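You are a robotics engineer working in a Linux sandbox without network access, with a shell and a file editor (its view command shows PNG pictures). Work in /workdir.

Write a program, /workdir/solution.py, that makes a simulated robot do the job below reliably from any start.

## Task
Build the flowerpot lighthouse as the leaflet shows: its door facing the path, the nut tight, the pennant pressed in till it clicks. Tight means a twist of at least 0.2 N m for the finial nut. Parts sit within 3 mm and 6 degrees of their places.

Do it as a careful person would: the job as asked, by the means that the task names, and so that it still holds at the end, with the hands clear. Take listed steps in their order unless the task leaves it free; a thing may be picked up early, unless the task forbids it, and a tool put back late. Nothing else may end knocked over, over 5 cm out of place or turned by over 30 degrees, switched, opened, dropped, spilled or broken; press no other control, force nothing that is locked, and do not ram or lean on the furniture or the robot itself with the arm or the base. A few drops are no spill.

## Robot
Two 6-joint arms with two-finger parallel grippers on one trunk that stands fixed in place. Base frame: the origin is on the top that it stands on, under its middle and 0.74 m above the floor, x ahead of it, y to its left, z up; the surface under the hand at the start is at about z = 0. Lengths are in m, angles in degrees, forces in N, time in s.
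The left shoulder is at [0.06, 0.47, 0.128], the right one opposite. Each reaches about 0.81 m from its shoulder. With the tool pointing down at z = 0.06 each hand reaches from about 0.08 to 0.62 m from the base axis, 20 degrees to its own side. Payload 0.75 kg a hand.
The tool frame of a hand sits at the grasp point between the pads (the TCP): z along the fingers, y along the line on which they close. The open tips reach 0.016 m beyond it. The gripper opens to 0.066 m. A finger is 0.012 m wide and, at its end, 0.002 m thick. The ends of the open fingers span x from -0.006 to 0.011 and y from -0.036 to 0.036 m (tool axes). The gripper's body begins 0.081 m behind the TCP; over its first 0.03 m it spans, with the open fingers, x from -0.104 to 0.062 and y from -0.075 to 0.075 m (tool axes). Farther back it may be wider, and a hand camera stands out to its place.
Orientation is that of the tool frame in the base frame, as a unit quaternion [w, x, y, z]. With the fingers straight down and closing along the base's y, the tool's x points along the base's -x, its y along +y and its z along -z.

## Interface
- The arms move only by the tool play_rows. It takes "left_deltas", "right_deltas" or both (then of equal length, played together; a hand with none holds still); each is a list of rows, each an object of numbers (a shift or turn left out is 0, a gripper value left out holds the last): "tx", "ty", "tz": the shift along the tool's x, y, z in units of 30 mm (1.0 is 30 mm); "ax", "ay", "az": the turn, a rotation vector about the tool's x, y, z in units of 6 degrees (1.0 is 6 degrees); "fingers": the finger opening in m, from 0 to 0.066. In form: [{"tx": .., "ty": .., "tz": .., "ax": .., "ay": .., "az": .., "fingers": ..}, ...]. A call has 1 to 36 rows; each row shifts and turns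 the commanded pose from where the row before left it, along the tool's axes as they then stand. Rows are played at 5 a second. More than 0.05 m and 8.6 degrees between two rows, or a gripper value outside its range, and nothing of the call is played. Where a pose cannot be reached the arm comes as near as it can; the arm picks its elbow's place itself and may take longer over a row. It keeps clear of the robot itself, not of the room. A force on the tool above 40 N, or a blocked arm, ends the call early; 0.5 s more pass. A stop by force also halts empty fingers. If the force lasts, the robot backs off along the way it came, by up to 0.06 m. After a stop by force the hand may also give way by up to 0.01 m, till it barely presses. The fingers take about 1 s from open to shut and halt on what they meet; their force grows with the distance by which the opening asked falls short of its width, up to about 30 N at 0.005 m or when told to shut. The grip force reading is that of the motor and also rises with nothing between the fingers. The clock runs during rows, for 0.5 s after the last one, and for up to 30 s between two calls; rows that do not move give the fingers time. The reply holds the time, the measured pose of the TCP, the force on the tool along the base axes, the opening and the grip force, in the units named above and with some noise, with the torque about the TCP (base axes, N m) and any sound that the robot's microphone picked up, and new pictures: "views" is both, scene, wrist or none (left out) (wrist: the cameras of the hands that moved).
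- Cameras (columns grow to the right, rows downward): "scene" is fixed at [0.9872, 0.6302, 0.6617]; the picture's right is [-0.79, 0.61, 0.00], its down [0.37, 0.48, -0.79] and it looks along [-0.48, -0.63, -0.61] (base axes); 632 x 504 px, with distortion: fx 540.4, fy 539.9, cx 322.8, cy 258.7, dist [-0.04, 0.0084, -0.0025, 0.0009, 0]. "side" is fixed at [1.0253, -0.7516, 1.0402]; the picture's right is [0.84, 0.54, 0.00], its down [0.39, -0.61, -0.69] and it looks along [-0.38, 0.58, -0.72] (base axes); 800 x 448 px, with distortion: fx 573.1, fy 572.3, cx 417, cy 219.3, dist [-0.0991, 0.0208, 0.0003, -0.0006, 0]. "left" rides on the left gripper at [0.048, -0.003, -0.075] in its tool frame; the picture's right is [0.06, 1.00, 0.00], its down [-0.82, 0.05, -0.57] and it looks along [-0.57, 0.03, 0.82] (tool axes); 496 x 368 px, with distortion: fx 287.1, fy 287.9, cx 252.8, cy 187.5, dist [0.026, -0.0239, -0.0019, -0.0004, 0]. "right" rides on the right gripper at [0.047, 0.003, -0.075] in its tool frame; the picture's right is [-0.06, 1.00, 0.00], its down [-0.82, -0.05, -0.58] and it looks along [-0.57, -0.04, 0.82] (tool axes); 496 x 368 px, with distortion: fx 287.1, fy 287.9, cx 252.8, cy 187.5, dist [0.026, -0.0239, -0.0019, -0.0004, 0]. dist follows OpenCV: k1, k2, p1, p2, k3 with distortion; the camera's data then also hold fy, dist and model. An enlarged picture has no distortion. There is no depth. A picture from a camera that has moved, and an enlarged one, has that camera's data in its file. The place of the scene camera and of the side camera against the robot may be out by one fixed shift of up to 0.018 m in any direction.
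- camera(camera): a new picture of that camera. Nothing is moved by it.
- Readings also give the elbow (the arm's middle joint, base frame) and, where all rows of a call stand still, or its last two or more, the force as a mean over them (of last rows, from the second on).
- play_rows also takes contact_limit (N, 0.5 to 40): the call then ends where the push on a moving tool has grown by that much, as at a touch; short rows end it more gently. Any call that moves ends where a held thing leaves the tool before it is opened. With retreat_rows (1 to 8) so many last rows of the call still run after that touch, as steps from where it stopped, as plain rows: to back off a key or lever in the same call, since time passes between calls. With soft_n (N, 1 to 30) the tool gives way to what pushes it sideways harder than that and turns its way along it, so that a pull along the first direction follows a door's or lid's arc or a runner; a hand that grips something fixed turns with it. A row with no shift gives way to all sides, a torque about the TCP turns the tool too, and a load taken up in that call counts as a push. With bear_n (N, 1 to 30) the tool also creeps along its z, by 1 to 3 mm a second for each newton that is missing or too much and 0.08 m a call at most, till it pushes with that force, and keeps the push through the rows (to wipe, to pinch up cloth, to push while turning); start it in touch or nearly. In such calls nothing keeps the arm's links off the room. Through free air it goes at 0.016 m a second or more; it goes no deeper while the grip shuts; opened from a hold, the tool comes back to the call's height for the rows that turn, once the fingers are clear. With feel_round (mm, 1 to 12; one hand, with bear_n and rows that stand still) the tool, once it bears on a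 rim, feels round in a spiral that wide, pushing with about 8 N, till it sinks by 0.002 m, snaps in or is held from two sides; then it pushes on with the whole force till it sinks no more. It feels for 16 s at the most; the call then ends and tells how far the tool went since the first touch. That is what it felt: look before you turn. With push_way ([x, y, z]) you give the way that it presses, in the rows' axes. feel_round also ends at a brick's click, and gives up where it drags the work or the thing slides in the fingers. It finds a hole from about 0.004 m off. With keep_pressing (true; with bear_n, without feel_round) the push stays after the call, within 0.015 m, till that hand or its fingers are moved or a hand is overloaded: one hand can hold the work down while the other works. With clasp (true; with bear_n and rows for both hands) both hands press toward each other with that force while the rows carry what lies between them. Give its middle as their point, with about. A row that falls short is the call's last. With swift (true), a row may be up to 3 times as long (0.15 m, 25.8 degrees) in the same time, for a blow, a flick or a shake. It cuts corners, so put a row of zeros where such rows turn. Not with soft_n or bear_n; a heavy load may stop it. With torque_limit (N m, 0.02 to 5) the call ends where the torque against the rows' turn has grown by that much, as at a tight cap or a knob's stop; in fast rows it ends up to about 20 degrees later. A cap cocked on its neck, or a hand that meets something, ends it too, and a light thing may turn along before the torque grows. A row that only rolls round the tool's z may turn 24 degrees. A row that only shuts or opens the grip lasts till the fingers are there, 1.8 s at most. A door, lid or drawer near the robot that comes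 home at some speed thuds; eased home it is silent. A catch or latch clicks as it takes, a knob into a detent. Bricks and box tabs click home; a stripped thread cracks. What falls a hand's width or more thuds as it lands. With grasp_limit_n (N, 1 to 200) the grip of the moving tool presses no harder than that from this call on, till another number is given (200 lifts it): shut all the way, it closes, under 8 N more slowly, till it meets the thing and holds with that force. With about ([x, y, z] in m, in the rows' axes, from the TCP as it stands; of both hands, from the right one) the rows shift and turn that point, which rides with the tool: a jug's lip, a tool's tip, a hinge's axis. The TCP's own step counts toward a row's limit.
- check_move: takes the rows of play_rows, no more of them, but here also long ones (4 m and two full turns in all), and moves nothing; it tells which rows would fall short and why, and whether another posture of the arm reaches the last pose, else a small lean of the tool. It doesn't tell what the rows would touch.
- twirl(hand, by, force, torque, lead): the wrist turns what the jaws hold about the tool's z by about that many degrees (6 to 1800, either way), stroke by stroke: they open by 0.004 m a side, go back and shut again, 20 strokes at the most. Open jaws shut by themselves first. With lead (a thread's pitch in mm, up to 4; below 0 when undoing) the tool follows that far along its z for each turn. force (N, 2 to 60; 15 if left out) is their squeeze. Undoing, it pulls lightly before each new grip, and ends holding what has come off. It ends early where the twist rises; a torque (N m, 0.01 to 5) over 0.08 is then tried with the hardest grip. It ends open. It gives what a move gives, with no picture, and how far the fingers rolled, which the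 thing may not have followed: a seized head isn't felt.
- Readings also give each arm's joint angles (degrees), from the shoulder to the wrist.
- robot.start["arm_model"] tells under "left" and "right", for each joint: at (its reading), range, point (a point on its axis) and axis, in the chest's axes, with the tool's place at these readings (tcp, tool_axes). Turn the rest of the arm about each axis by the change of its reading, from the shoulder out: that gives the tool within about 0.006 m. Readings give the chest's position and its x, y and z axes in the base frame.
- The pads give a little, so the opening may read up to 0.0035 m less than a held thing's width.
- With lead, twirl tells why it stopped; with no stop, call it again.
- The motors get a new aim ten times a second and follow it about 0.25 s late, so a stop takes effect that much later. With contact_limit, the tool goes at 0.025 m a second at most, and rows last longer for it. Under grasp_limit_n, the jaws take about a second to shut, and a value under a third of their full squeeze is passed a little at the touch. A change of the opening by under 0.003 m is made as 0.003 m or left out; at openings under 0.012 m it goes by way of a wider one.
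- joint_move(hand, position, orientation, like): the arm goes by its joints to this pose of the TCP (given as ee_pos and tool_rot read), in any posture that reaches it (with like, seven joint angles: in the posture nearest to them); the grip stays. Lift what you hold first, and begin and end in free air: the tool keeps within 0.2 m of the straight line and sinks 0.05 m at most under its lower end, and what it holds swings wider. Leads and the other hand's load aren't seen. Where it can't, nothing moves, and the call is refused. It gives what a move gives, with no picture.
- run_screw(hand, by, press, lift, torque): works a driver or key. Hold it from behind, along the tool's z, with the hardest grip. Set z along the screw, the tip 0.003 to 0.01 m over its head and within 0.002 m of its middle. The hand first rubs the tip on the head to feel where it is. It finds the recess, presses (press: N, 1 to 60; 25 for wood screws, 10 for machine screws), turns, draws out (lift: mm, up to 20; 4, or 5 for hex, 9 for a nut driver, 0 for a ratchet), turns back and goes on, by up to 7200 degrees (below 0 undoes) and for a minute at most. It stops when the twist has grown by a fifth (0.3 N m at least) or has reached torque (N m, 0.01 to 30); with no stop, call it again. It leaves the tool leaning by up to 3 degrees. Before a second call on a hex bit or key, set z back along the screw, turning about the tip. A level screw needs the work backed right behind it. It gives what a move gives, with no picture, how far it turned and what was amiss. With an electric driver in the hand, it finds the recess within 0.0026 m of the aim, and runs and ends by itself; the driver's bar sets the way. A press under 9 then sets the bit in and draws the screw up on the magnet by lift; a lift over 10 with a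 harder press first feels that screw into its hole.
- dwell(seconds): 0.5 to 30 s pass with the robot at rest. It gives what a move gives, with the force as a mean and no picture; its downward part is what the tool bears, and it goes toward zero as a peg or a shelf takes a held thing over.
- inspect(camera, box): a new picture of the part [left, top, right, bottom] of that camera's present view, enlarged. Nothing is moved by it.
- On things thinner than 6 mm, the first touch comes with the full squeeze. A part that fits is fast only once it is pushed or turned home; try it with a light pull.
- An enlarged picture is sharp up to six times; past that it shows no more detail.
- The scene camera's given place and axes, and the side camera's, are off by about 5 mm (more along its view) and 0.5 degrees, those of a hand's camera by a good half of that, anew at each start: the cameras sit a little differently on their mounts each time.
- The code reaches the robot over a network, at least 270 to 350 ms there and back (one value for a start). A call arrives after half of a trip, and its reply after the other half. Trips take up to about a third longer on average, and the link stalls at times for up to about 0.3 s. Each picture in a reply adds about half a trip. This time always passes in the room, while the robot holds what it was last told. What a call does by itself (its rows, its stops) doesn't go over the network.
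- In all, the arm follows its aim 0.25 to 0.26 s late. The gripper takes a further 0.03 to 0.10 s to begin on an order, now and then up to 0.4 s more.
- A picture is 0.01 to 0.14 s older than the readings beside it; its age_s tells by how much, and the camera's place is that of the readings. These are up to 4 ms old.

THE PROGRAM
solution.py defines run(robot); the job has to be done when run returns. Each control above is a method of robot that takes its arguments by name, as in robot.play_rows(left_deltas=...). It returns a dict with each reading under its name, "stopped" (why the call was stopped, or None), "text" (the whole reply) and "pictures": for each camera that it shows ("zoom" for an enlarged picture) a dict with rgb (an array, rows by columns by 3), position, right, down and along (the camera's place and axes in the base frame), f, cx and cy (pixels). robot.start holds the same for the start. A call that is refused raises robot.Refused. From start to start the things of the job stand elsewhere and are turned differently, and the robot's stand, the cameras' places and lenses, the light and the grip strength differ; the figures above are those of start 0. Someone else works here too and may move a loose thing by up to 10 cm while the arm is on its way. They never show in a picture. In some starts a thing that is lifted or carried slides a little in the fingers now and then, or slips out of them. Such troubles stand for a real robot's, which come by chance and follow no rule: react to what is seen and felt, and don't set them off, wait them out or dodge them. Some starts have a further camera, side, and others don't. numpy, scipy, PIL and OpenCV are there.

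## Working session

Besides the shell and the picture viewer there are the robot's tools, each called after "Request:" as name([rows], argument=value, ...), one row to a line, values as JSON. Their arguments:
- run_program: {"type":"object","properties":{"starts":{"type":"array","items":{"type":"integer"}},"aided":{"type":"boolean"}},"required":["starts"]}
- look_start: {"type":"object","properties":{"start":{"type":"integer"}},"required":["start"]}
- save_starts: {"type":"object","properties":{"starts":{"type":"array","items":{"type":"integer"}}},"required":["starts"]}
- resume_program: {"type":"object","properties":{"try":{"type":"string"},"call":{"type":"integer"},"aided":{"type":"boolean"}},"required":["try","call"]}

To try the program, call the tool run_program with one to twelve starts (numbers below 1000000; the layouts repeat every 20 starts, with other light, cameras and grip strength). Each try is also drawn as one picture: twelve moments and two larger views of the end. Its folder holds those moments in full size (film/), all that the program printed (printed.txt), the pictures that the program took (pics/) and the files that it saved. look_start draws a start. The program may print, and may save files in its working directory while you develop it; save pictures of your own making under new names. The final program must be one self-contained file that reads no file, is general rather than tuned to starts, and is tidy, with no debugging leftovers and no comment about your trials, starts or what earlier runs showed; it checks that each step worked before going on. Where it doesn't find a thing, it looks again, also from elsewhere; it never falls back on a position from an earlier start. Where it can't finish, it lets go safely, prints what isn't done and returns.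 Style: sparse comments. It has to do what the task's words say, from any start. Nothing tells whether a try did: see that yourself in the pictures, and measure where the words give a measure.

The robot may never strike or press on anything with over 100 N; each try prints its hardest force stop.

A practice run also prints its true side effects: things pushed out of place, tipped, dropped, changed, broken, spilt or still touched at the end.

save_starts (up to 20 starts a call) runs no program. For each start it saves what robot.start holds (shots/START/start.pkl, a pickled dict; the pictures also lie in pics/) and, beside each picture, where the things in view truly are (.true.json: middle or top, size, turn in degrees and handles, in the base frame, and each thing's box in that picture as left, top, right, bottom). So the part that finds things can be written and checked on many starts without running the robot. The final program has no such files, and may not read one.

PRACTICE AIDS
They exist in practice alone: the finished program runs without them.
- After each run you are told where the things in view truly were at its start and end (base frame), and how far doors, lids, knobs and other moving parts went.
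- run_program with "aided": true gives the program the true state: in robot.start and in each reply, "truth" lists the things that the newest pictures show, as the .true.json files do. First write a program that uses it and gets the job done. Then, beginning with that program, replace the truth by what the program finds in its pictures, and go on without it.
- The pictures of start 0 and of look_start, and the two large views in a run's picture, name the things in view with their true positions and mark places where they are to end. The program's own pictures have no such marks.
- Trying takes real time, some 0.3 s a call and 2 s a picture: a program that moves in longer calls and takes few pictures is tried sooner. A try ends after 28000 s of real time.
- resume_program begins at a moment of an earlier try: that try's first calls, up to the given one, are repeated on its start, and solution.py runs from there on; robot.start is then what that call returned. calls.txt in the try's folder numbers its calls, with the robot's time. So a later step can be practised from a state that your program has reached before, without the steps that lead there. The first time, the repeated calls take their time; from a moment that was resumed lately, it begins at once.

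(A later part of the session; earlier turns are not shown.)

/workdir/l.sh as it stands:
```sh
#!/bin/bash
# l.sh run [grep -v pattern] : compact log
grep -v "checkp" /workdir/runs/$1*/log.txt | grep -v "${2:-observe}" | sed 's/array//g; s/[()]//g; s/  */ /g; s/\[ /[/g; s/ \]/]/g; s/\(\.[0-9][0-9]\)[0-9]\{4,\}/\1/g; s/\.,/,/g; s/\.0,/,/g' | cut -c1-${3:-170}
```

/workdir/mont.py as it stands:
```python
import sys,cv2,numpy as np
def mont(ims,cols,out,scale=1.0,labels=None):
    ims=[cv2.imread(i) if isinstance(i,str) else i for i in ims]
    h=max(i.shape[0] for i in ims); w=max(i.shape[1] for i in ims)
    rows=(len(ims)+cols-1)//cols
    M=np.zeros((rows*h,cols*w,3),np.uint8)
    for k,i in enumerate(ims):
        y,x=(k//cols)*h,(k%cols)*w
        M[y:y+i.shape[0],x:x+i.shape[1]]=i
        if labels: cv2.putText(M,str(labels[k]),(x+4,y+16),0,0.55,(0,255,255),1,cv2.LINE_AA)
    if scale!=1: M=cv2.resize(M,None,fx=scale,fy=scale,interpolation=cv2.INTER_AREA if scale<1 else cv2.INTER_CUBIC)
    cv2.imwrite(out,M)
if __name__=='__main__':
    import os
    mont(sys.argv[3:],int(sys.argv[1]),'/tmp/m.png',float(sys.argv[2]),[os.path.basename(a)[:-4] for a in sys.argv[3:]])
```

```bash
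cd /workdir; cat src/a_geom.py | head -130; cat dev/load.py dev/replay.py dev/why.py
```

```text
"""Builds the flowerpot lighthouse with two leaning hands, guided by shape models fitted to the pictures."""
import collections
import contextlib
import functools
import itertools

import cv2
import numpy as np
from scipy.linalg import block_diag
from scipy.spatial import ConvexHull
from scipy.spatial.transform import Rotation

cv2.setNumThreads(1)
MM, DEG = 1e-3, np.pi / 180
UP = np.array([0.0, 0.0, 1.0])
RNG = np.random.default_rng(0)
norm, inv = np.linalg.norm, np.linalg.inv


class Trouble(Exception):
    """A step did not work out."""


# ---------------------------------------------------------------- poses

def plane_turn(angle, i, j):
    R = np.zeros(np.shape(angle) + (3, 3))
    R[..., i, i] = R[..., j, j] = np.cos(angle)
    R[..., j, i] = np.sin(angle)
    R[..., i, j], R[..., 3 - i - j, 3 - i - j] = -R[..., j, i], 1
    return R


def ry(angle):
    return plane_turn(angle, 2, 0)


def rz(angle):
    return plane_turn(angle, 0, 1)


def pose(R=np.eye(3), p=(0, 0, 0)):
    M = np.zeros(np.shape(R)[:-2] + (4, 4))
    M[..., :3, :3], M[..., :3, 3], M[..., 3, 3] = R, p, 1
    return M


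def rot(v):
    return cv2.Rodrigues(np.asarray(v, float))[0]


def rotvec(R):
    return Rotation.from_matrix(R).as_rotvec()


def unit(v):
    return v / (norm(v, axis=-1, keepdims=True) + 1e-12)


def wrap(a):
    return (a + np.pi) % (2 * np.pi) - np.pi


def carry(M, points):
    return points @ M[:3, :3].T + M[:3, 3]


def shifted(M, d):
    return pose(M[..., :3, :3], M[..., :3, 3] + d)


def nudged(M, d):
    """M shifted by d[:3] and turned about its own origin by d[3:], both in base axes."""
    return pose(rot(d[3:]) @ M[:3, :3], M[:3, 3] + d[:3])


def gap(A, B):
    """The nudge that takes A to B."""
    return np.r_[B[:3, 3] - A[:3, 3], rotvec(B[:3, :3] @ A[:3, :3].T)]


def turned_about(M, R, point):
    return pose(R @ M[:3, :3], point + R @ (M[:3, 3] - point))


def swing(a, b):
    """The shortest rotation that takes direction a to direction b."""
    axis = np.cross(a, b)
    if norm(axis) < 1e-9 and a @ b < 0:
        axis = np.cross(a, [0.6, 0.8, 0.01]) * 1e-6
    return rot(unit(axis) * np.arctan2(norm(axis), a @ b))


def tilt_of(M):
    return np.arccos(np.clip(M[2, 2], -1, 1))


def yaw_of(M):
    R = swing(M[:3, 2], UP) @ M[:3, :3]
    return np.arctan2(R[1, 0], R[0, 0])


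def grid(xs, ys, step, z=0):
    return np.array([(x, y, z) for x in np.arange(*xs, step) for y in np.arange(*ys, step)])


def spread(shift, turn):
    """Standard deviations of a nudge, from mm and degrees."""
    return np.r_[np.ones(3) * shift * MM, np.ones(3) * turn * DEG]


# ---------------------------------------------------------------- shapes

class Lathe:
    """A solid of revolution; rows of (radius, height, paint up to the next row) in mm run anticlockwise."""
    CELL, RIM = 0.25 * MM, 3 * MM

    def __init__(self, rows, at=(0, 0, 0)):
        self.rz = np.array([r[:2] for r in rows], float) * MM
        self.paint = [r[2] for r in rows]
        self.at = np.array(at, float) * MM
        self.step = np.roll(self.rz, -1, 0) - self.rz
        self.normal = unit(self.step[:, ::-1] * [1, -1])
        self.real = self.rz[:, 0] + np.roll(self.rz[:, 0], -1) > 0
        bend = np.sum(self.normal * np.roll(self.normal, 1, 0), 1)
        self.crease = (bend < np.cos(38 * DEG)) | (np.array(self.paint) != np.roll(self.paint, 1))
        self.low = np.array([0, self.rz[:, 1].min() - self.RIM])
        self.field = None
        r = self.rz[:, 0].max()
        self.box = self.at + [[-r, -r, self.rz[:, 1].min()], [r, r, self.rz[:, 1].max()]]
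import os,glob
os.environ['OMP_NUM_THREADS']=os.environ['OPENBLAS_NUM_THREADS']='1'
for _f in sorted(glob.glob('/workdir/src/*.py'))+['/workdir/dev/harness.py','/workdir/dev/tools.py']: exec(compile(open(_f).read(),_f,'exec'))
LOGF[0]=sys.stdout
def offline(path):
    class R: start={}
    PX[0]=Proxy(R()); return RESTORE(path)
exec(open('/workdir/dev/load.py').read())
from PIL import Image
def replay(run,ck):
    """Restores a checkpoint and serves the run's later pictures in order."""
    B=offline(glob.glob(f'/workdir/runs/{run}/ck_{ck:04d}*')[0]); calls=[l.split()[-1] for l in open(f'/workdir/runs/{run}/calls.txt') if l[0].isdigit()]
    pics=sorted([f for f in glob.glob(f'/workdir/runs/{run}/pics/*.png') if not os.path.basename(f).startswith('000')],key=lambda f:int(os.path.basename(f).split('_')[0]))
    n=sum(c in('inspect','camera') for c in calls[:ck]); it=iter(pics[n:])
    def pic(**k):
        f=next(it); d=json.load(open(f[:-3]+'json')); d['rgb']=np.array(Image.open(f).convert('RGB')); return {'pictures':{f.split('_')[-1][:-4]:d},'text':''}
    PX[0].r.inspect=PX[0].r.camera=pic; PX[0].r.Refused=RuntimeError
    os.makedirs('/tmp/rep',exist_ok=True); os.chdir('/tmp/rep'); return B
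__name__='x'; exec(open('/workdir/dev/dry.py').read())
np.set_printoptions(precision=2)
def why(room,part,things=None):
    things=things or room.things
    print(part.name,part.middle,'axis',part.pose[:3,2],'x',part.pose[:3,0],[round(a.reach(part.pose),2) for a in room.arms],'bearing',[round(a.bearing(part.middle)/DEG) for a in room.arms])
    for arm in room.arms:
        res=[]
        for pl in places(things,part):
            for g in grasps(part.name):
                v=pl.visit(arm,g); ik=v.cost.min()
                while np.isfinite(v.cost.min()) and np.argmin(v.cost) not in v.checked: v.check(np.argmin(v.cost))
                res.append((round(v.cost.min(),1),round(ik,1),round(g.lean/DEG),g.flip,int(np.argmin(v.cost))*10))
        print('  ',arm.name,sorted(res)[:6],'ik',sorted(r[1:] for r in res)[:3])
for a in sys.argv[1:]:
    s,n=a.split(':'); room=layout(int(s)); print(s,end=' '); why(room,room.named(n)[0])
```

```bash
cd /workdir; for r in runs/036* runs/037* runs/032* runs/031* runs/030*; do [ -f $r/log.txt ] && awk -v r=$r '/PLAN/{p=$4" "$5" lean "$8} /shut/{s=$4" "$5} /TROUBLE/{print r, $1,$2, p, s, substr($0,index($0,"TROUBLE")+8,70)} /ALARM/{print r,$0}' $r/log.txt; done | cut -c1-200
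```

```text
runs/036_start11 [178 402s]    ALARM hut 0.78 0.37 88
runs/036_start11 [929 2037s]    ALARM base 0.17 0.82 187
runs/036_start11 [1002 2182s] nut left lean 56 23.599999999999998 26.0 the base is nowhere to be seen ['persist', 'mount']
runs/036_start11 [1043 2254s] nut left lean 56 23.599999999999998 26.0 the base is nowhere to be seen ['persist', 'mount']
runs/036_start11 [1084 2326s] nut left lean 56 23.599999999999998 26.0 the base is nowhere to be seen ['persist', 'mount']
runs/036_start11 [1125 2397s] nut left lean 56 23.599999999999998 26.0 the base is nowhere to be seen ['persist', 'mount']
runs/036_start11 [1166 2470s] nut left lean 56 23.599999999999998 26.0 the base is nowhere to be seen ['persist', 'mount']
runs/036_start11 [1207 2547s] nut left lean 56 23.599999999999998 26.0 the base is nowhere to be seen ['persist', 'mount']
runs/036_start12 [60 112s]    ALARM tube 0.73 0.38 533
runs/036_start12 [118 247s]    ALARM nut 0.69 0.4 106
runs/036_start12 [122 247s]    ALARM tube 0.72 0.38 512
runs/036_start12 [168 329s]    ALARM nut 0.76 0.39 138
runs/036_start12 [416 743s]    ALARM tube 0.7 0.12 54
runs/036_start12 [453 809s]    ALARM nut 0.75 0.4 138
runs/036_start12 [496 877s]    ALARM nut 0.75 0.38 138
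runs/036_start12 [864 1674s]    ALARM tree 0.26 0.9 174
runs/036_start14 [59 113s]    ALARM tube 0.79 0.31 193
runs/036_start14 [63 113s]    ALARM tube 0.82 0.31 532
runs/036_start14 [100 191s]    ALARM tube 0.77 0.27 195
runs/036_start14 [104 191s]    ALARM tube 0.79 0.3 520
runs/036_start14 [383 708s]    ALARM tube 0.78 0.34 137
runs/036_start14 [474 868s]    ALARM tube 0.81 0.33 530
runs/036_start16 [436 846s]    ALARM nut 0.82 0.37 245
runs/036_start5 [121 259s]    ALARM pennant 0.27 0.56 214
runs/036_start5 [372 707s]    ALARM base 0.64 0.29 47
runs/036_start5 [454 875s] small right lean 47 46.1 42.0 the base is nowhere to be seen ['persist', 'mount']
runs/036_start5 [509 973s] saucer left lean 40 56.9 58.0 the left arm stopped: stopped in row 8 (left hand): the held thing lef
runs/036_start5 [970 1987s]    ALARM base 0.34 0.86 160
runs/036_start5 [1053 2152s] nut left lean 90 23.4 26.0 the base is nowhere to be seen ['persist', 'mount']
runs/036_start5 [1099 2231s] nut left lean 90 23.4 26.0 the base is nowhere to be seen ['persist', 'mount']
runs/036_start5 [1145 2312s] nut left lean 90 23.4 26.0 the base is nowhere to be seen ['persist', 'mount']
runs/036_start5 [1191 2395s] nut left lean 90 23.4 26.0 the base is nowhere to be seen ['persist', 'mount']
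runs/036_start9 [454 792s]    ALARM hut 0.71 0.4 40
runs/037_start15 [867 1727s] nut left lean 47 23.599999999999998 26.0 no hand can take the pennant ['persist', 'mount', 'move']
runs/037_start15 [874 1764s] nut left lean 47 23.599999999999998 26.0 no hand can take the pennant ['persist', 'mount', 'move']
runs/037_start15 [880 1791s] nut left lean 47 23.599999999999998 26.0 no hand can take the pennant ['persist', 'mount', 'move']
runs/037_start15 [886 1818s] nut left lean 47 23.599999999999998 26.0 no hand can take the pennant ['persist', 'mount', 'move']
runs/037_start15 [892 1846s] nut left lean 47 23.599999999999998 26.0 no hand can take the pennant ['persist', 'mount', 'move']
runs/037_start15 [898 1874s] nut left lean 47 23.599999999999998 26.0 no hand can take the pennant ['persist', 'mount', 'move']
runs/037_start17 [314 647s] spacer right lean 40 18.2 19.0 the right arm stopped: stopped in row 14 (right hand): the held thing 
runs/037_start17 [1082 2262s]    ALARM hut 0.32 0.59 474
runs/037_start17 [1084 2262s]    ALARM tree 0.12 0.93 176
runs/037_start17 [1206 2509s] tree left lean 30 25.0 26.0 the tree is not where it should be ['persist', 'mount', 'move', 'obser
runs/037_start17 [1211 2526s]    ALARM tree 0.08 0.51 178
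runs/037_start17 [1260 2651s] base right lean 40 0.0 7.8 the base is not between the fingers ['persist', 'mount', 'arrange_base
runs/037_start17 [1268 2667s]    ALARM base 0.17 0.71 2011
runs/037_start17 [1270 2667s]    ALARM hut 0.22 0.27 464
runs/037_start17 [1295 2744s] base left lean 30 0.0 7.8 the base is not between the fingers ['persist', 'mount', 'arrange_base
runs/037_start17 [1303 2760s]    ALARM base 0.16 0.63 2017
runs/037_start17 [1305 2760s]    ALARM hut 0.11 0.28 333
runs/037_start17 [1332 2842s] base right lean 40 0.0 7.8 the base is not between the fingers ['persist', 'mount', 'arrange_base
runs/037_start17 [1340 2857s]    ALARM base 0.18 0.72 2007
runs/037_start17 [1342 2857s]    ALARM hut 0.1 0.28 492
runs/037_start17 [1367 2932s] base right lean 40 0.0 7.8 the base is not between the fingers ['persist', 'mount', 'arrange_base
runs/037_start18 [117 244s] tree left lean 30 24.9 26.0 the tree is not where it should be ['persist', 'mount', 'move', 'inser
runs/037_start18 [122 256s] tree left lean 30 24.9 26.0 the left arm stopped: stopped in row 1 (left hand): the held thing lef
runs/037_start18 [131 271s]    ALARM base 0.34 0.86 449
runs/037_start18 [370 681s] saucer left lean 47 45.8 42.0 the saucer is not where it should be ['persist', 'mount', 'move', 'p',
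runs/037_start18 [375 695s]    ALARM saucer 0.09 0.12 216
runs/037_start4 [170 341s] large right lean 47 58.99999999999999 56.0 the right arm stopped: stopped in row 6 (right hand): the held thing l
runs/037_start4 [188 368s] large right lean 47 58.99999999999999 56.0 the large is not where it should be ['persist', 'mount', 'move', 'p', 
runs/037_start4 [193 381s]    ALARM large 0.06 0.14 212
runs/037_start4 [449 822s]    ALARM base 0.76 0.31 531
runs/037_start8 [177 367s] large right lean 47 60.699999999999996 56.0 the right arm stopped: stopped in row 9 (right hand): the held thing l
runs/037_start8 [384 737s]    ALARM base 0.73 0.25 178
runs/032_start0 [271 603s] base right lean 30 7.5 7.8 the base is not where it should be ['persist', 'mount', 'arrange_base'
runs/032_start0 [276 617s]    ALARM base 0.16 0.72 440
runs/032_start0 [278 617s]    ALARM tree 0.14 0.38 186
runs/032_start0 [508 1113s] tree left lean 47 24.9 26.0 the tree does not go in ['persist', 'mount', 'move', 'insert']
runs/032_start0 [525 1144s] tree left lean 47 24.9 26.0 the left arm stopped: stopped in row 10 (left hand): the held thing le
runs/032_start0 [538 1162s] tree left lean 47 24.9 26.0 no hand can take the tree ['persist', 'mount', 'move']
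runs/032_start0 [544 1199s] tree left lean 47 24.9 26.0 no hand can take the tree ['persist', 'mount', 'move']
runs/032_start0 [550 1231s] tree left lean 47 24.9 26.0 no hand can take the tree ['persist', 'mount', 'move']
runs/032_start0 [556 1261s] tree left lean 47 24.9 26.0 no hand can take the tree ['persist', 'mount', 'move']
runs/032_start1 [90 218s] base right lean 52 7.6 7.8 the base is not where it should be ['persist', 'mount', 'arrange_base'
runs/032_start1 [95 233s]    ALARM base 0.04 0.73 432
runs/032_start1 [287 544s] tree left lean 15 24.7 26.0 the tree does not reach its seat ['persist', 'mount']
runs/032_start1 [427 781s] tree left lean 15 24.7 26.0 the tree does not reach its seat ['persist', 'mount']
runs/032_start1 [577 1031s] tree left lean 15 24.799999999999997 26.0 the tree does not reach its seat ['persist', 'mount']
runs/032_start1 [715 1267s] tree left lean 15 24.7 26.0 the tree does not reach its seat ['persist', 'mount']
runs/032_start1 [900 1574s] tree left lean 15 24.799999999999997 26.0 the tree does not reach its seat ['persist', 'mount']
runs/032_start1 [1058 1842s] tree left lean 15 24.7 26.0 the tree does not reach its seat ['persist', 'mount']
runs/032_start10 [237 455s] tree left lean 40 24.799999999999997 26.0 the tree does not reach its seat ['persist', 'mount']
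runs/032_start10 [388 709s] tree left lean 40 24.6 26.0 the tree does not reach its seat ['persist', 'mount']
runs/032_start10 [598 1055s] tree left lean 40 24.799999999999997 26.0 the tree does not reach its seat ['persist', 'mount']
runs/032_start10 [727 1279s] tree left lean 40 24.799999999999997 26.0 the tree does not reach its seat ['persist', 'mount']
runs/032_start10 [933 1626s] tree left lean 40 25.0 26.0 the tree does not reach its seat ['persist', 'mount']
runs/032_start10 [1082 1885s] tree left lean 40 25.2 26.0 the tree does not reach its seat ['persist', 'mount']
runs/032_start10 [1213 2114s] tree left lean 40 25.2 26.0 the tree does not reach its seat ['persist', 'mount']
runs/032_start2 [310 567s] tree right lean 15 24.799999999999997 26.0 the tree does not reach its seat ['persist', 'mount']
runs/032_start2 [469 851s] tree right lean 15 24.799999999999997 26.0 the tree does not reach its seat ['persist', 'mount']
runs/032_start2 [619 1125s] tree right lean 15 25.2 26.0 the tree does not reach its seat ['persist', 'mount']
runs/032_start2 [702 1289s] tree right lean 15 25.2 26.0 the tree sits badly in the fingers ['persist', 'mount', 'move', 'inser
runs/032_start2 [725 1335s]    ALARM tree 0.09 0.38 173
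runs/032_start2 [878 1622s] tree right lean 15 24.799999999999997 26.0 the tree does not reach its seat ['persist', 'mount']
runs/032_start2 [1028 1900s] tree right lean 15 24.799999999999997 26.0 the tree does not reach its seat ['persist', 'mount']
runs/032_start2 [1219 2237s] tree right lean 15 24.799999999999997 26.0 the tree does not reach its seat ['persist', 'mount']
runs/032_start3 [63 114s]    ALARM nut 0.7 0.35 73
runs/032_start3 [375 677s] tree left lean 15 24.799999999999997 26.0 the tree does not reach its seat ['persist', 'mount']
runs/032_start3 [560 996s] tree left lean 15 24.6 26.0 the tree does not go in ['persist', 'mount', 'move', 'insert']
runs/032_start3 [741 1302s] tree left lean 15 24.799999999999997 26.0 the tree does not go in ['persist', 'mount', 'move', 'insert']
runs/032_start3 [895 1571s] tree left lean 15 24.799999999999997 26.0 the tree does not go in ['persist', 'mount', 'move', 'insert']
runs/032_start3 [1056 1851s] tree left lean 15 24.6 26.0 the tree does not go in ['persist', 'mount', 'move', 'insert']
runs/032_start3 [1375 2383s] tree left lean 15 24.6 26.0 the tree does not reach its seat ['persist', 'mount']
runs/032_start3 [1626 2826s] tree left lean 15 25.0 26.0 the tree does not go in ['persist', 'mount', 'move', 'insert']
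runs/032_start4 [229 445s] tree right lean 40 24.6 26.0 the tree does not reach its seat ['persist', 'mount']
runs/032_start4 [381 706s] tree right lean 40 24.6 26.0 the tree does not reach its seat ['persist', 'mount']
runs/032_start4 [668 1175s] tree right lean 40 24.799999999999997 26.0 the tree does not reach its seat ['persist', 'mount']
runs/032_start4 [958 1652s] tree right lean 40 24.6 26.0 the tree does not go in ['persist', 'mount', 'move', 'insert']
runs/032_start4 [1255 2141s] tree right lean 40 24.799999999999997 26.0 the tree does not go in ['persist', 'mount', 'move', 'insert']
runs/032_start4 [1450 2467s] tree right lean 40 25.0 26.0 the tree does not reach its seat ['persist', 'mount']
runs/032_start4 [1689 2865s] tree right lean 40 24.799999999999997 26.0 the tree does not reach its seat ['persist', 'mount']
runs/032_start6 [136 328s] tree right lean 15 7.4 7.8 the tree is not where it should be ['persist', 'mount', 'move', 'pick'
runs/032_start6 [141 343s]    ALARM tree 0.1 0.1 167
runs/032_start6 [342 655s] tree right lean 15 24.7 26.0 the tree does not go in ['persist', 'mount', 'move', 'insert']
runs/032_start6 [367 704s]    ALARM tree 0.33 0.92 194
runs/032_start6 [540 988s] tree right lean 15 24.7 26.0 the tree does not reach its seat ['persist', 'mount']
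runs/032_start6 [768 1363s] tree right lean 15 24.7 26.0 the tree does not reach its seat ['persist', 'mount']
runs/032_start6 [924 1627s] tree right lean 15 24.7 26.0 the tree does not reach its seat ['persist', 'mount']
runs/032_start6 [1079 1887s] tree right lean 15 24.7 26.0 the tree does not reach its seat ['persist', 'mount']
runs/032_start6 [1244 2166s] tree right lean 15 24.7 26.0 the tree does not reach its seat ['persist', 'mount']
runs/032_start7 [314 625s] tree left lean 30 24.799999999999997 26.0 the tree does not reach its seat ['persist', 'mount']
runs/032_start7 [454 862s] tree left lean 30 24.799999999999997 26.0 the tree does not reach its seat ['persist', 'mount']
runs/032_start7 [627 1154s] tree left lean 30 24.799999999999997 26.0 the tree does not reach its seat ['persist', 'mount']
runs/032_start7 [787 1430s] tree left lean 30 24.799999999999997 26.0 the tree does not reach its seat ['persist', 'mount']
runs/032_start7 [933 1679s] tree left lean 30 24.799999999999997 26.0 the tree does not reach its seat ['persist', 'mount']
runs/032_start7 [1124 2000s] tree left lean 30 24.799999999999997 26.0 the tree does not reach its seat ['persist', 'mount']
runs/032_start7 [1269 2250s] tree left lean 30 24.9 26.0 the tree does not reach its seat ['persist', 'mount']
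runs/032_start8 [232 458s] tree left lean 30 24.799999999999997 26.0 the tree does not reach its seat ['persist', 'mount']
runs/032_start8 [387 726s] tree left lean 30 24.799999999999997 26.0 the tree does not reach its seat ['persist', 'mount']
runs/032_start8 [548 998s] tree left lean 30 24.799999999999997 26.0 the tree does not reach its seat ['persist', 'mount']
runs/032_start8 [712 1282s] tree left lean 30 24.799999999999997 26.0 the tree does not reach its seat ['persist', 'mount']
runs/032_start8 [882 1568s] tree left lean 30 24.799999999999997 26.0 the tree does not reach its seat ['persist', 'mount']
runs/032_start8 [1043 1848s] tree left lean 30 24.799999999999997 26.0 the tree does not reach its seat ['persist', 'mount']
runs/032_start8 [1220 2150s] tree left lean 30 24.799999999999997 26.0 the tree does not reach its seat ['persist', 'mount']
runs/032_start9 [247 492s] tree right lean 30 24.799999999999997 26.0 the tree does not go in ['persist', 'mount', 'move', 'insert']
runs/032_start9 [426 831s] tree right lean 30 25.2 26.0 the tree does not go in ['persist', 'mount', 'move', 'insert']
runs/032_start9 [451 886s]    ALARM tree 0.33 0.84 221
runs/032_start9 [601 1168s] tree right lean 30 24.9 26.0 the tree does not go in ['persist', 'mount', 'move', 'insert']
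runs/032_start9 [626 1222s]    ALARM tree 0.24 0.84 205
runs/032_start9 [781 1506s] tree right lean 30 24.799999999999997 26.0 the tree does not go in ['persist', 'mount', 'move', 'insert']
runs/032_start9 [954 1827s] tree right lean 30 24.799999999999997 26.0 the tree does not go in ['persist', 'mount', 'move', 'insert']
runs/032_start9 [979 1880s]    ALARM tree 0.32 0.87 209
runs/032_start9 [1126 2144s] tree right lean 30 24.799999999999997 26.0 the tree does not go in ['persist', 'mount', 'move', 'insert']
runs/032_start9 [1151 2198s]    ALARM tree 0.06 0.1 205
runs/032_start9 [1274 2408s] tree right lean 56 24.799999999999997 26.0 the tree does not go in ['persist', 'mount', 'move', 'insert']
```

```bash
cd /workdir; ./l.sh 037_start18 | sed -n 62,400p | grep -B8 -A14 "TROUBLE" | cut -c1-220 | head -70; echo; ./l.sh 037_start4 | sed -n 82,400p | grep -B6 -A10 "TROUBLE" | cut -c1-220 | head -40
```

```text
(no output)
```

```bash
cd /workdir; ./l.sh 037_start18 zzz 200 | grep -n "" | sed -n '/^[0-9]*:\[10[1-9] /,/^[0-9]*:\[135 /p' | head -24; echo ...; ./l.sh 037_start18 zzz 200 | awk '$1>="[355" && $1<="[385" && length($1)==4' | head -20; cat runs/037_start18/printed.txt | head; ls runs/037_start18/dbg | sed -n 14,24p
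```

```text
50:[101 216s] shut 24.9 26.0 [0.3 0.9 0.9] 13.3
51:[106 225s] observe1 left {'tree': 0.77, 'base': 0.85} moved [0.7 -0.6 -0.5 0.1 0.2 -0.1]
52:[106 225s] seen [-1. 0.1 22.1] 0.79 [1.8 -0.7 0.6]
53:[117 244s] observe7 left {'tree': 0.21, 'base': 0.84} moved [0. 0. 0. 0. 0. 0.]
54:[117 244s] TROUBLE the tree is not where it should be ['persist', 'mount', 'move', 'insert', 'look', 'observe']
55:[121 255s] !! ['stopped in row 1 left hand: the held thing left the tool; the commanded pose is now the measured one'] stopped in row 1 left hand: the held thing left the tool; the commanded pose is n
56:[122 256s] TROUBLE the left arm stopped: stopped in row 1 left hand: the held thing left the tool; the commanded pose is now the measured one ['persist', 'r', 'recover', 'give_back', 'set_down', 'trav
57:[131 271s] ALARM base 0.34 0.86 449
58:[133 271s] find base 0.82 [445.4 -7.1 115.1] 0 was [443.3 -5.1 115.4] [[444, -11, 116.], -172, 0]
59:[135 271s] find tree 0.85 [512.4 20.8 41.5] 0 was [509. 25.6 76.7] [[511, 17, 43.], 87, 0]
...
[360 663s] observe1 right {'small': 0.64, 'base': 0.73} moved [-0.3 -0.4 -0.3 0. 0.1 -0.2]
[360 663s] left at [0.5 0.3 -0.4] 0.45
[360 663s] DONE small [0.5 0.3 -0.4] 0.51 -169.56
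[364 663s] PLAN saucer left 0.7 lean 47 0 10.0 330 120 [445.2 -7.2 171.4]
[370 681s] observe7 left {'saucer': 0.19} moved [0. 0. 0. 0. 0. 0.]
[370 681s] TROUBLE the saucer is not where it should be ['persist', 'mount', 'move', 'p', 'pick', 'approach', 'observe']
[375 695s] ALARM saucer 0.09 0.12 216
[377 695s] find saucer 0.23 [445.1 -7.1 234.1] 0 was [341. 309.9 12.2] [[259, 340, 7.], -81, 0]
[379 695s] find saucer 0.86 [260.8 344.6 6.6] 0 was [341. 309.9 12.2] [[259, 340, 7.], -81, 0]
[381 695s] PLAN saucer left 0.9 lean 40 0 10.0 240 120 [445.2 -7.2 171.4]
the tree is not where it should be
the left arm stopped: stopped in row 1 (left hand): the held thing left the tool; the commanded pose is now the measured one
the saucer is not where it should be
cpu 393.98922319400003
0050_learn.jpg
0052_fingers.jpg
0054_fingers.jpg
0056_learn.jpg
0058_learn.jpg
0068_observe1.jpg
0089_observe1.jpg
0094_observe1.jpg
0106_observe1.jpg
0117_observe7.jpg
0131_alarm.jpg
```

```bash
cd /workdir; python3 mont.py 1 1 runs/037_start18/dbg/0106_observe1.jpg runs/037_start18/dbg/0117_observe7.jpg runs/037_start18/dbg/0131_alarm.jpg; sed -n 104,124p runs/037_start18/calls.txt | cut -c1-120
```

```text
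104 225.5 s inspect
105 226.0 s inspect
106 226.5 s camera
107 230.4 s play_rows
108 232.0 s play_rows
109 233.9 s play_rows
110 235.7 s play_rows
111 237.8 s play_rows
112 239.8 s play_rows
113 241.7 s play_rows
114 243.7 s play_rows
115 244.0 s inspect
116 244.5 s inspect
117 245.2 s camera
118 250.4 s play_rows
119 251.8 s play_rows
120 254.2 s play_rows
121 255.0 s play_rows
122 256.0 s play_rows
123 257.5 s play_rows
124 258.9 s play_rows
```

View /tmp/m.png

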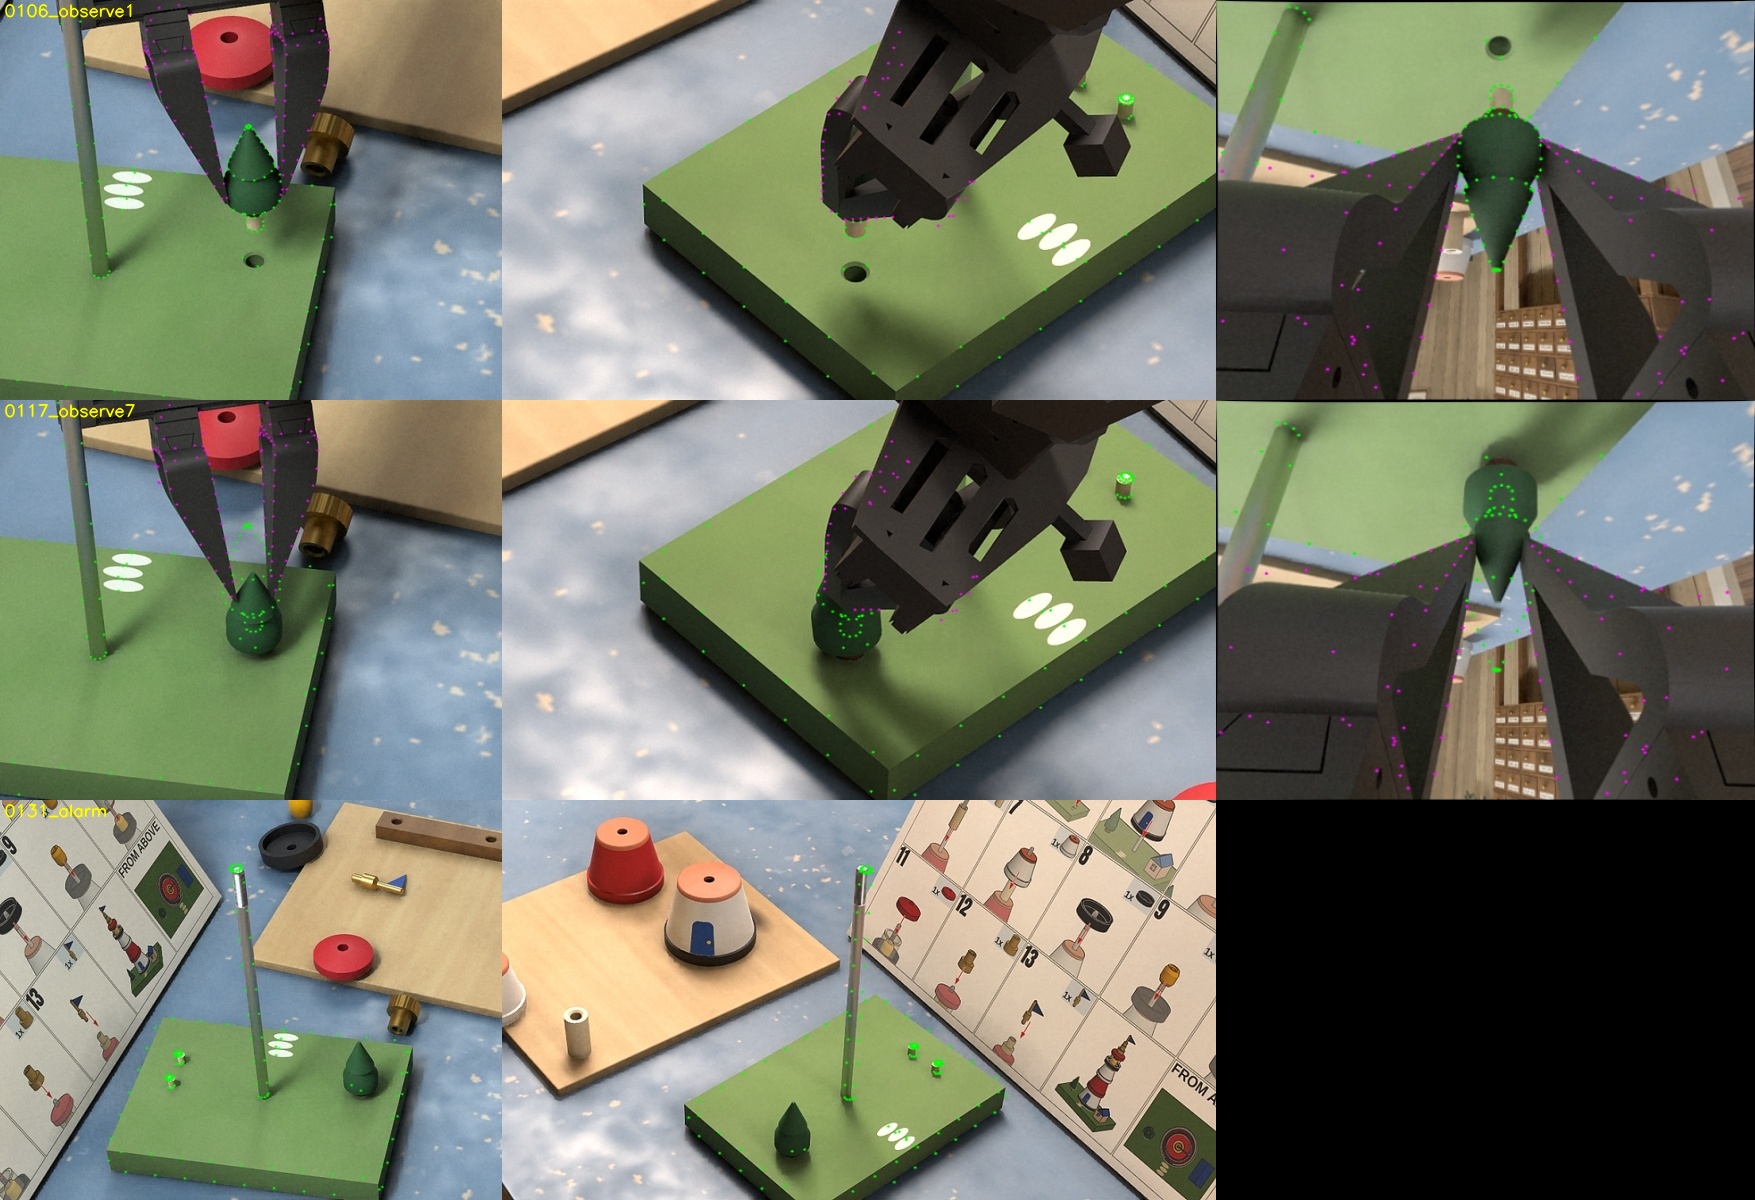

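```bash
cd /workdir; ./l.sh 037_start17 zzz 190 | awk '{n=substr($1,2)+0} (n>=60&&n<=100)||(n>=935&&n<=1090)' | grep -v "push\|at grasp" | head -70
```

```text
[60 117s] PLAN base left 0.4 lean 47 0 190.0 160 160 [449.5 3.2 0.]
[65 143s] observe1 left {'base': 0.84} moved [0.9 -1. 1.4 0. -0.2 -0.2]
[72 159s] shut 7.4 7.8 [-1.3 0.8 -0.2] 33.2
[74 165s] lifted [0.3 0.4 1.1 0.3 -0.1 -0.1] [2.1 -1.1 -4.9]
[85 189s] observe7 left {'base': 0.42} moved [-0. -0.8 -1.8 -0.2 0.3 -0.1]
[85 189s] base [-2. -4.4 -7.6 -0.1 -0.1 -3.4]
[85 189s] PLAN tree left 0.4 lean 30 0 25.0 90 110 [515.4 23.3 2.5]
[90 208s] observe1 left {'tree': 0.79} moved [1.2 0.9 1.2 -1.3 -0.2 0.2]
[93 218s] shut 25.0 26.0 [0.7 0. 2.3] 12.9
[99 231s] observe7 left {'tree': 0.79, 'base': 0.53} moved [0.5 -0.2 0.2 0.1 -0.1 0.]
[99 231s] seen [-0.3 2.6 11.4] 2.64 [-2.7 1.9 -0.3]
[937 1939s] observe1 left {'base': 0.76} moved [-0.2 -0.2 -0.2 0.1 0. 0.3]
[937 1939s] wind [-0. 0. -1.3] [24. 25.] [-0.2 -0.1 0. 0. 0. -0.1] True [0.5 -1.5 0.3] [10. -1. 11.] [[450, -6, 236.], -109, 0] [[450, -6, 116.], -171, 0]
[945 1954s] observe1 left {'base': 0.72} moved [-0.5 1.2 -0.2 0.3 -0.3 0.6]
[945 1954s] DONE nut [-0. -0. -1.3] 0.0 0.0
[949 1954s] PLAN pennant left 1.6 lean 90 0 17.0 283 120 [449.2 -2.1 236.8]
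[954 1970s] observe1 left {'pennant': 0.73} moved [-0. -0.3 -1. 0.9 0.8 0.]
[962 1989s] shut 11.5 13.0 [-1.2 0.1 1.] 32.8
[967 2000s] observe1 left {'pennant': 0.62, 'base': 0.7} moved [0.8 -0.1 0.1 -0. 0.4 0.5]
[967 2000s] seen [2.6 -2. 24.3] 0.72 [0.2 -0.2 -1.1]
[973 2010s] observe1 left {'pennant': 0.71, 'base': 0.71} moved [-0. -0.1 -0. 0.6 0.1 -0.]
[973 2010s] seen [0.7 -0.6 2.5] 0.68 [0. -0.2 -1.1]
[977 2016s] observe1 left {'pennant': 0.75, 'base': 0.7} moved [-0.2 -0.4 -0. -0.6 0.6 0.2]
[977 2016s] seen [0.1 0.1 -9.] 0.59 [0.3 0.3 0.4]
[984 2035s] seat [0.3 0.3 -0.1] [0.2 0.2 1.]
[990 2041s] observe1 left {'pennant': 0.72, 'base': 0.74} moved [0.7 0.3 -0.7 0.1 -1. -0.4]
[990 2041s] left at [0. 0.3 -0.3] 0.28
[996 2060s] observe1 right {'base': 0.76, 'pennant': 0.75} moved [0.3 -0.2 0.4 -0. 0. 0.2]
[999 2070s] STROKE pennant right 60 0 100 100.0
[1000 2073s] shut 12.0 13.0 [0.8 -0.3 -0.8] 12.6
[1007 2087s] observe1 right {'base': 0.77, 'pennant': 0.74} moved [-0.5 -0.3 -0. -0.1 -0.3 -0.3]
[1013 2103s] observe1 left {'base': 0.74, 'pennant': 0.72} moved [0. -0.9 -0.6 0.4 -0.1 -0.2]
[1015 2111s] STROKE pennant left 56 0 70 59.9
[1016 2113s] shut 11.79 13.0 [-0.4 0.6 -0.6] 13.6
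[1023 2125s] observe7 left {'base': 0.74, 'pennant': 0.68} moved [0.3 0.4 0.3 -0.7 -0. 0.9]
[1029 2150s] observe1 right {'base': 0.71, 'pennant': 0.61} moved [-0.6 0.3 -0.2 -0.1 -0.4 0.]
[1035 2166s] STROKE pennant right 90 0 -30 -25.3
[1036 2168s] shut 12.0 13.0 [0.6 0.4 0.4] 13.1
[1045 2182s] observe1 right {'base': 0.76, 'pennant': 0.76} moved [0.2 -0.8 0.4 0.1 0.4 0.]
[1050 2190s] observe1 right {'base': 0.75, 'pennant': 0.74} moved [-0.3 0.2 0. 0.3 0.2 -0.3]
[1052 2198s] STROKE pennant right 90 0 -20 -16.0
[1053 2201s] shut 12.0 13.0 [-0.8 -1.1 0.5] 12.8
[1060 2210s] observe1 right {'base': 0.77, 'pennant': 0.77} moved [-0.1 -0.4 -0.2 -0.2 -0.2 0.4]
[1064 2220s] observe1 right {'base': 0.75, 'pennant': 0.74} moved [-0.1 -0.4 0.9 -0.2 0.3 -0.3]
[1068 2226s] observe1 right {'base': 0.74, 'pennant': 0.71} moved [0.4 0.5 0.1 0.2 0.3 0.2]
[1077 2249s] !! ['heard: snap'] None
[1079 2254s] DONE pennant [0.1 -0. 0.3] 0.19 0.30
[1082 2262s] ALARM hut 0.32 0.59 474
[1084 2262s] find hut 0.79 [377.5 -1. 42.4] 0 was [378.2 -8.3 42.4] [[379, -4, 44.], 8, 0]
[1084 2262s] ALARM tree 0.12 0.93 176
[1086 2262s] find tree 0.41 [515.1 31.7 39.4] 5 was [512.5 35.2 42.1] [[517, 22, 43.], -138, 0]
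[1088 2262s] find tree 0.67 [514.1 27.8 38.] 1 was [512.5 35.2 42.1] [[517, 22, 43.], -138, 0]
```

```bash
cd /workdir; python3 mont.py 1 1 runs/037_start17/dbg/0085_*.jpg runs/037_start17/dbg/1007_*.jpg runs/037_start17/dbg/1023_*.jpg runs/037_start17/dbg/1082_*.jpg
```

```text
(no output)
```

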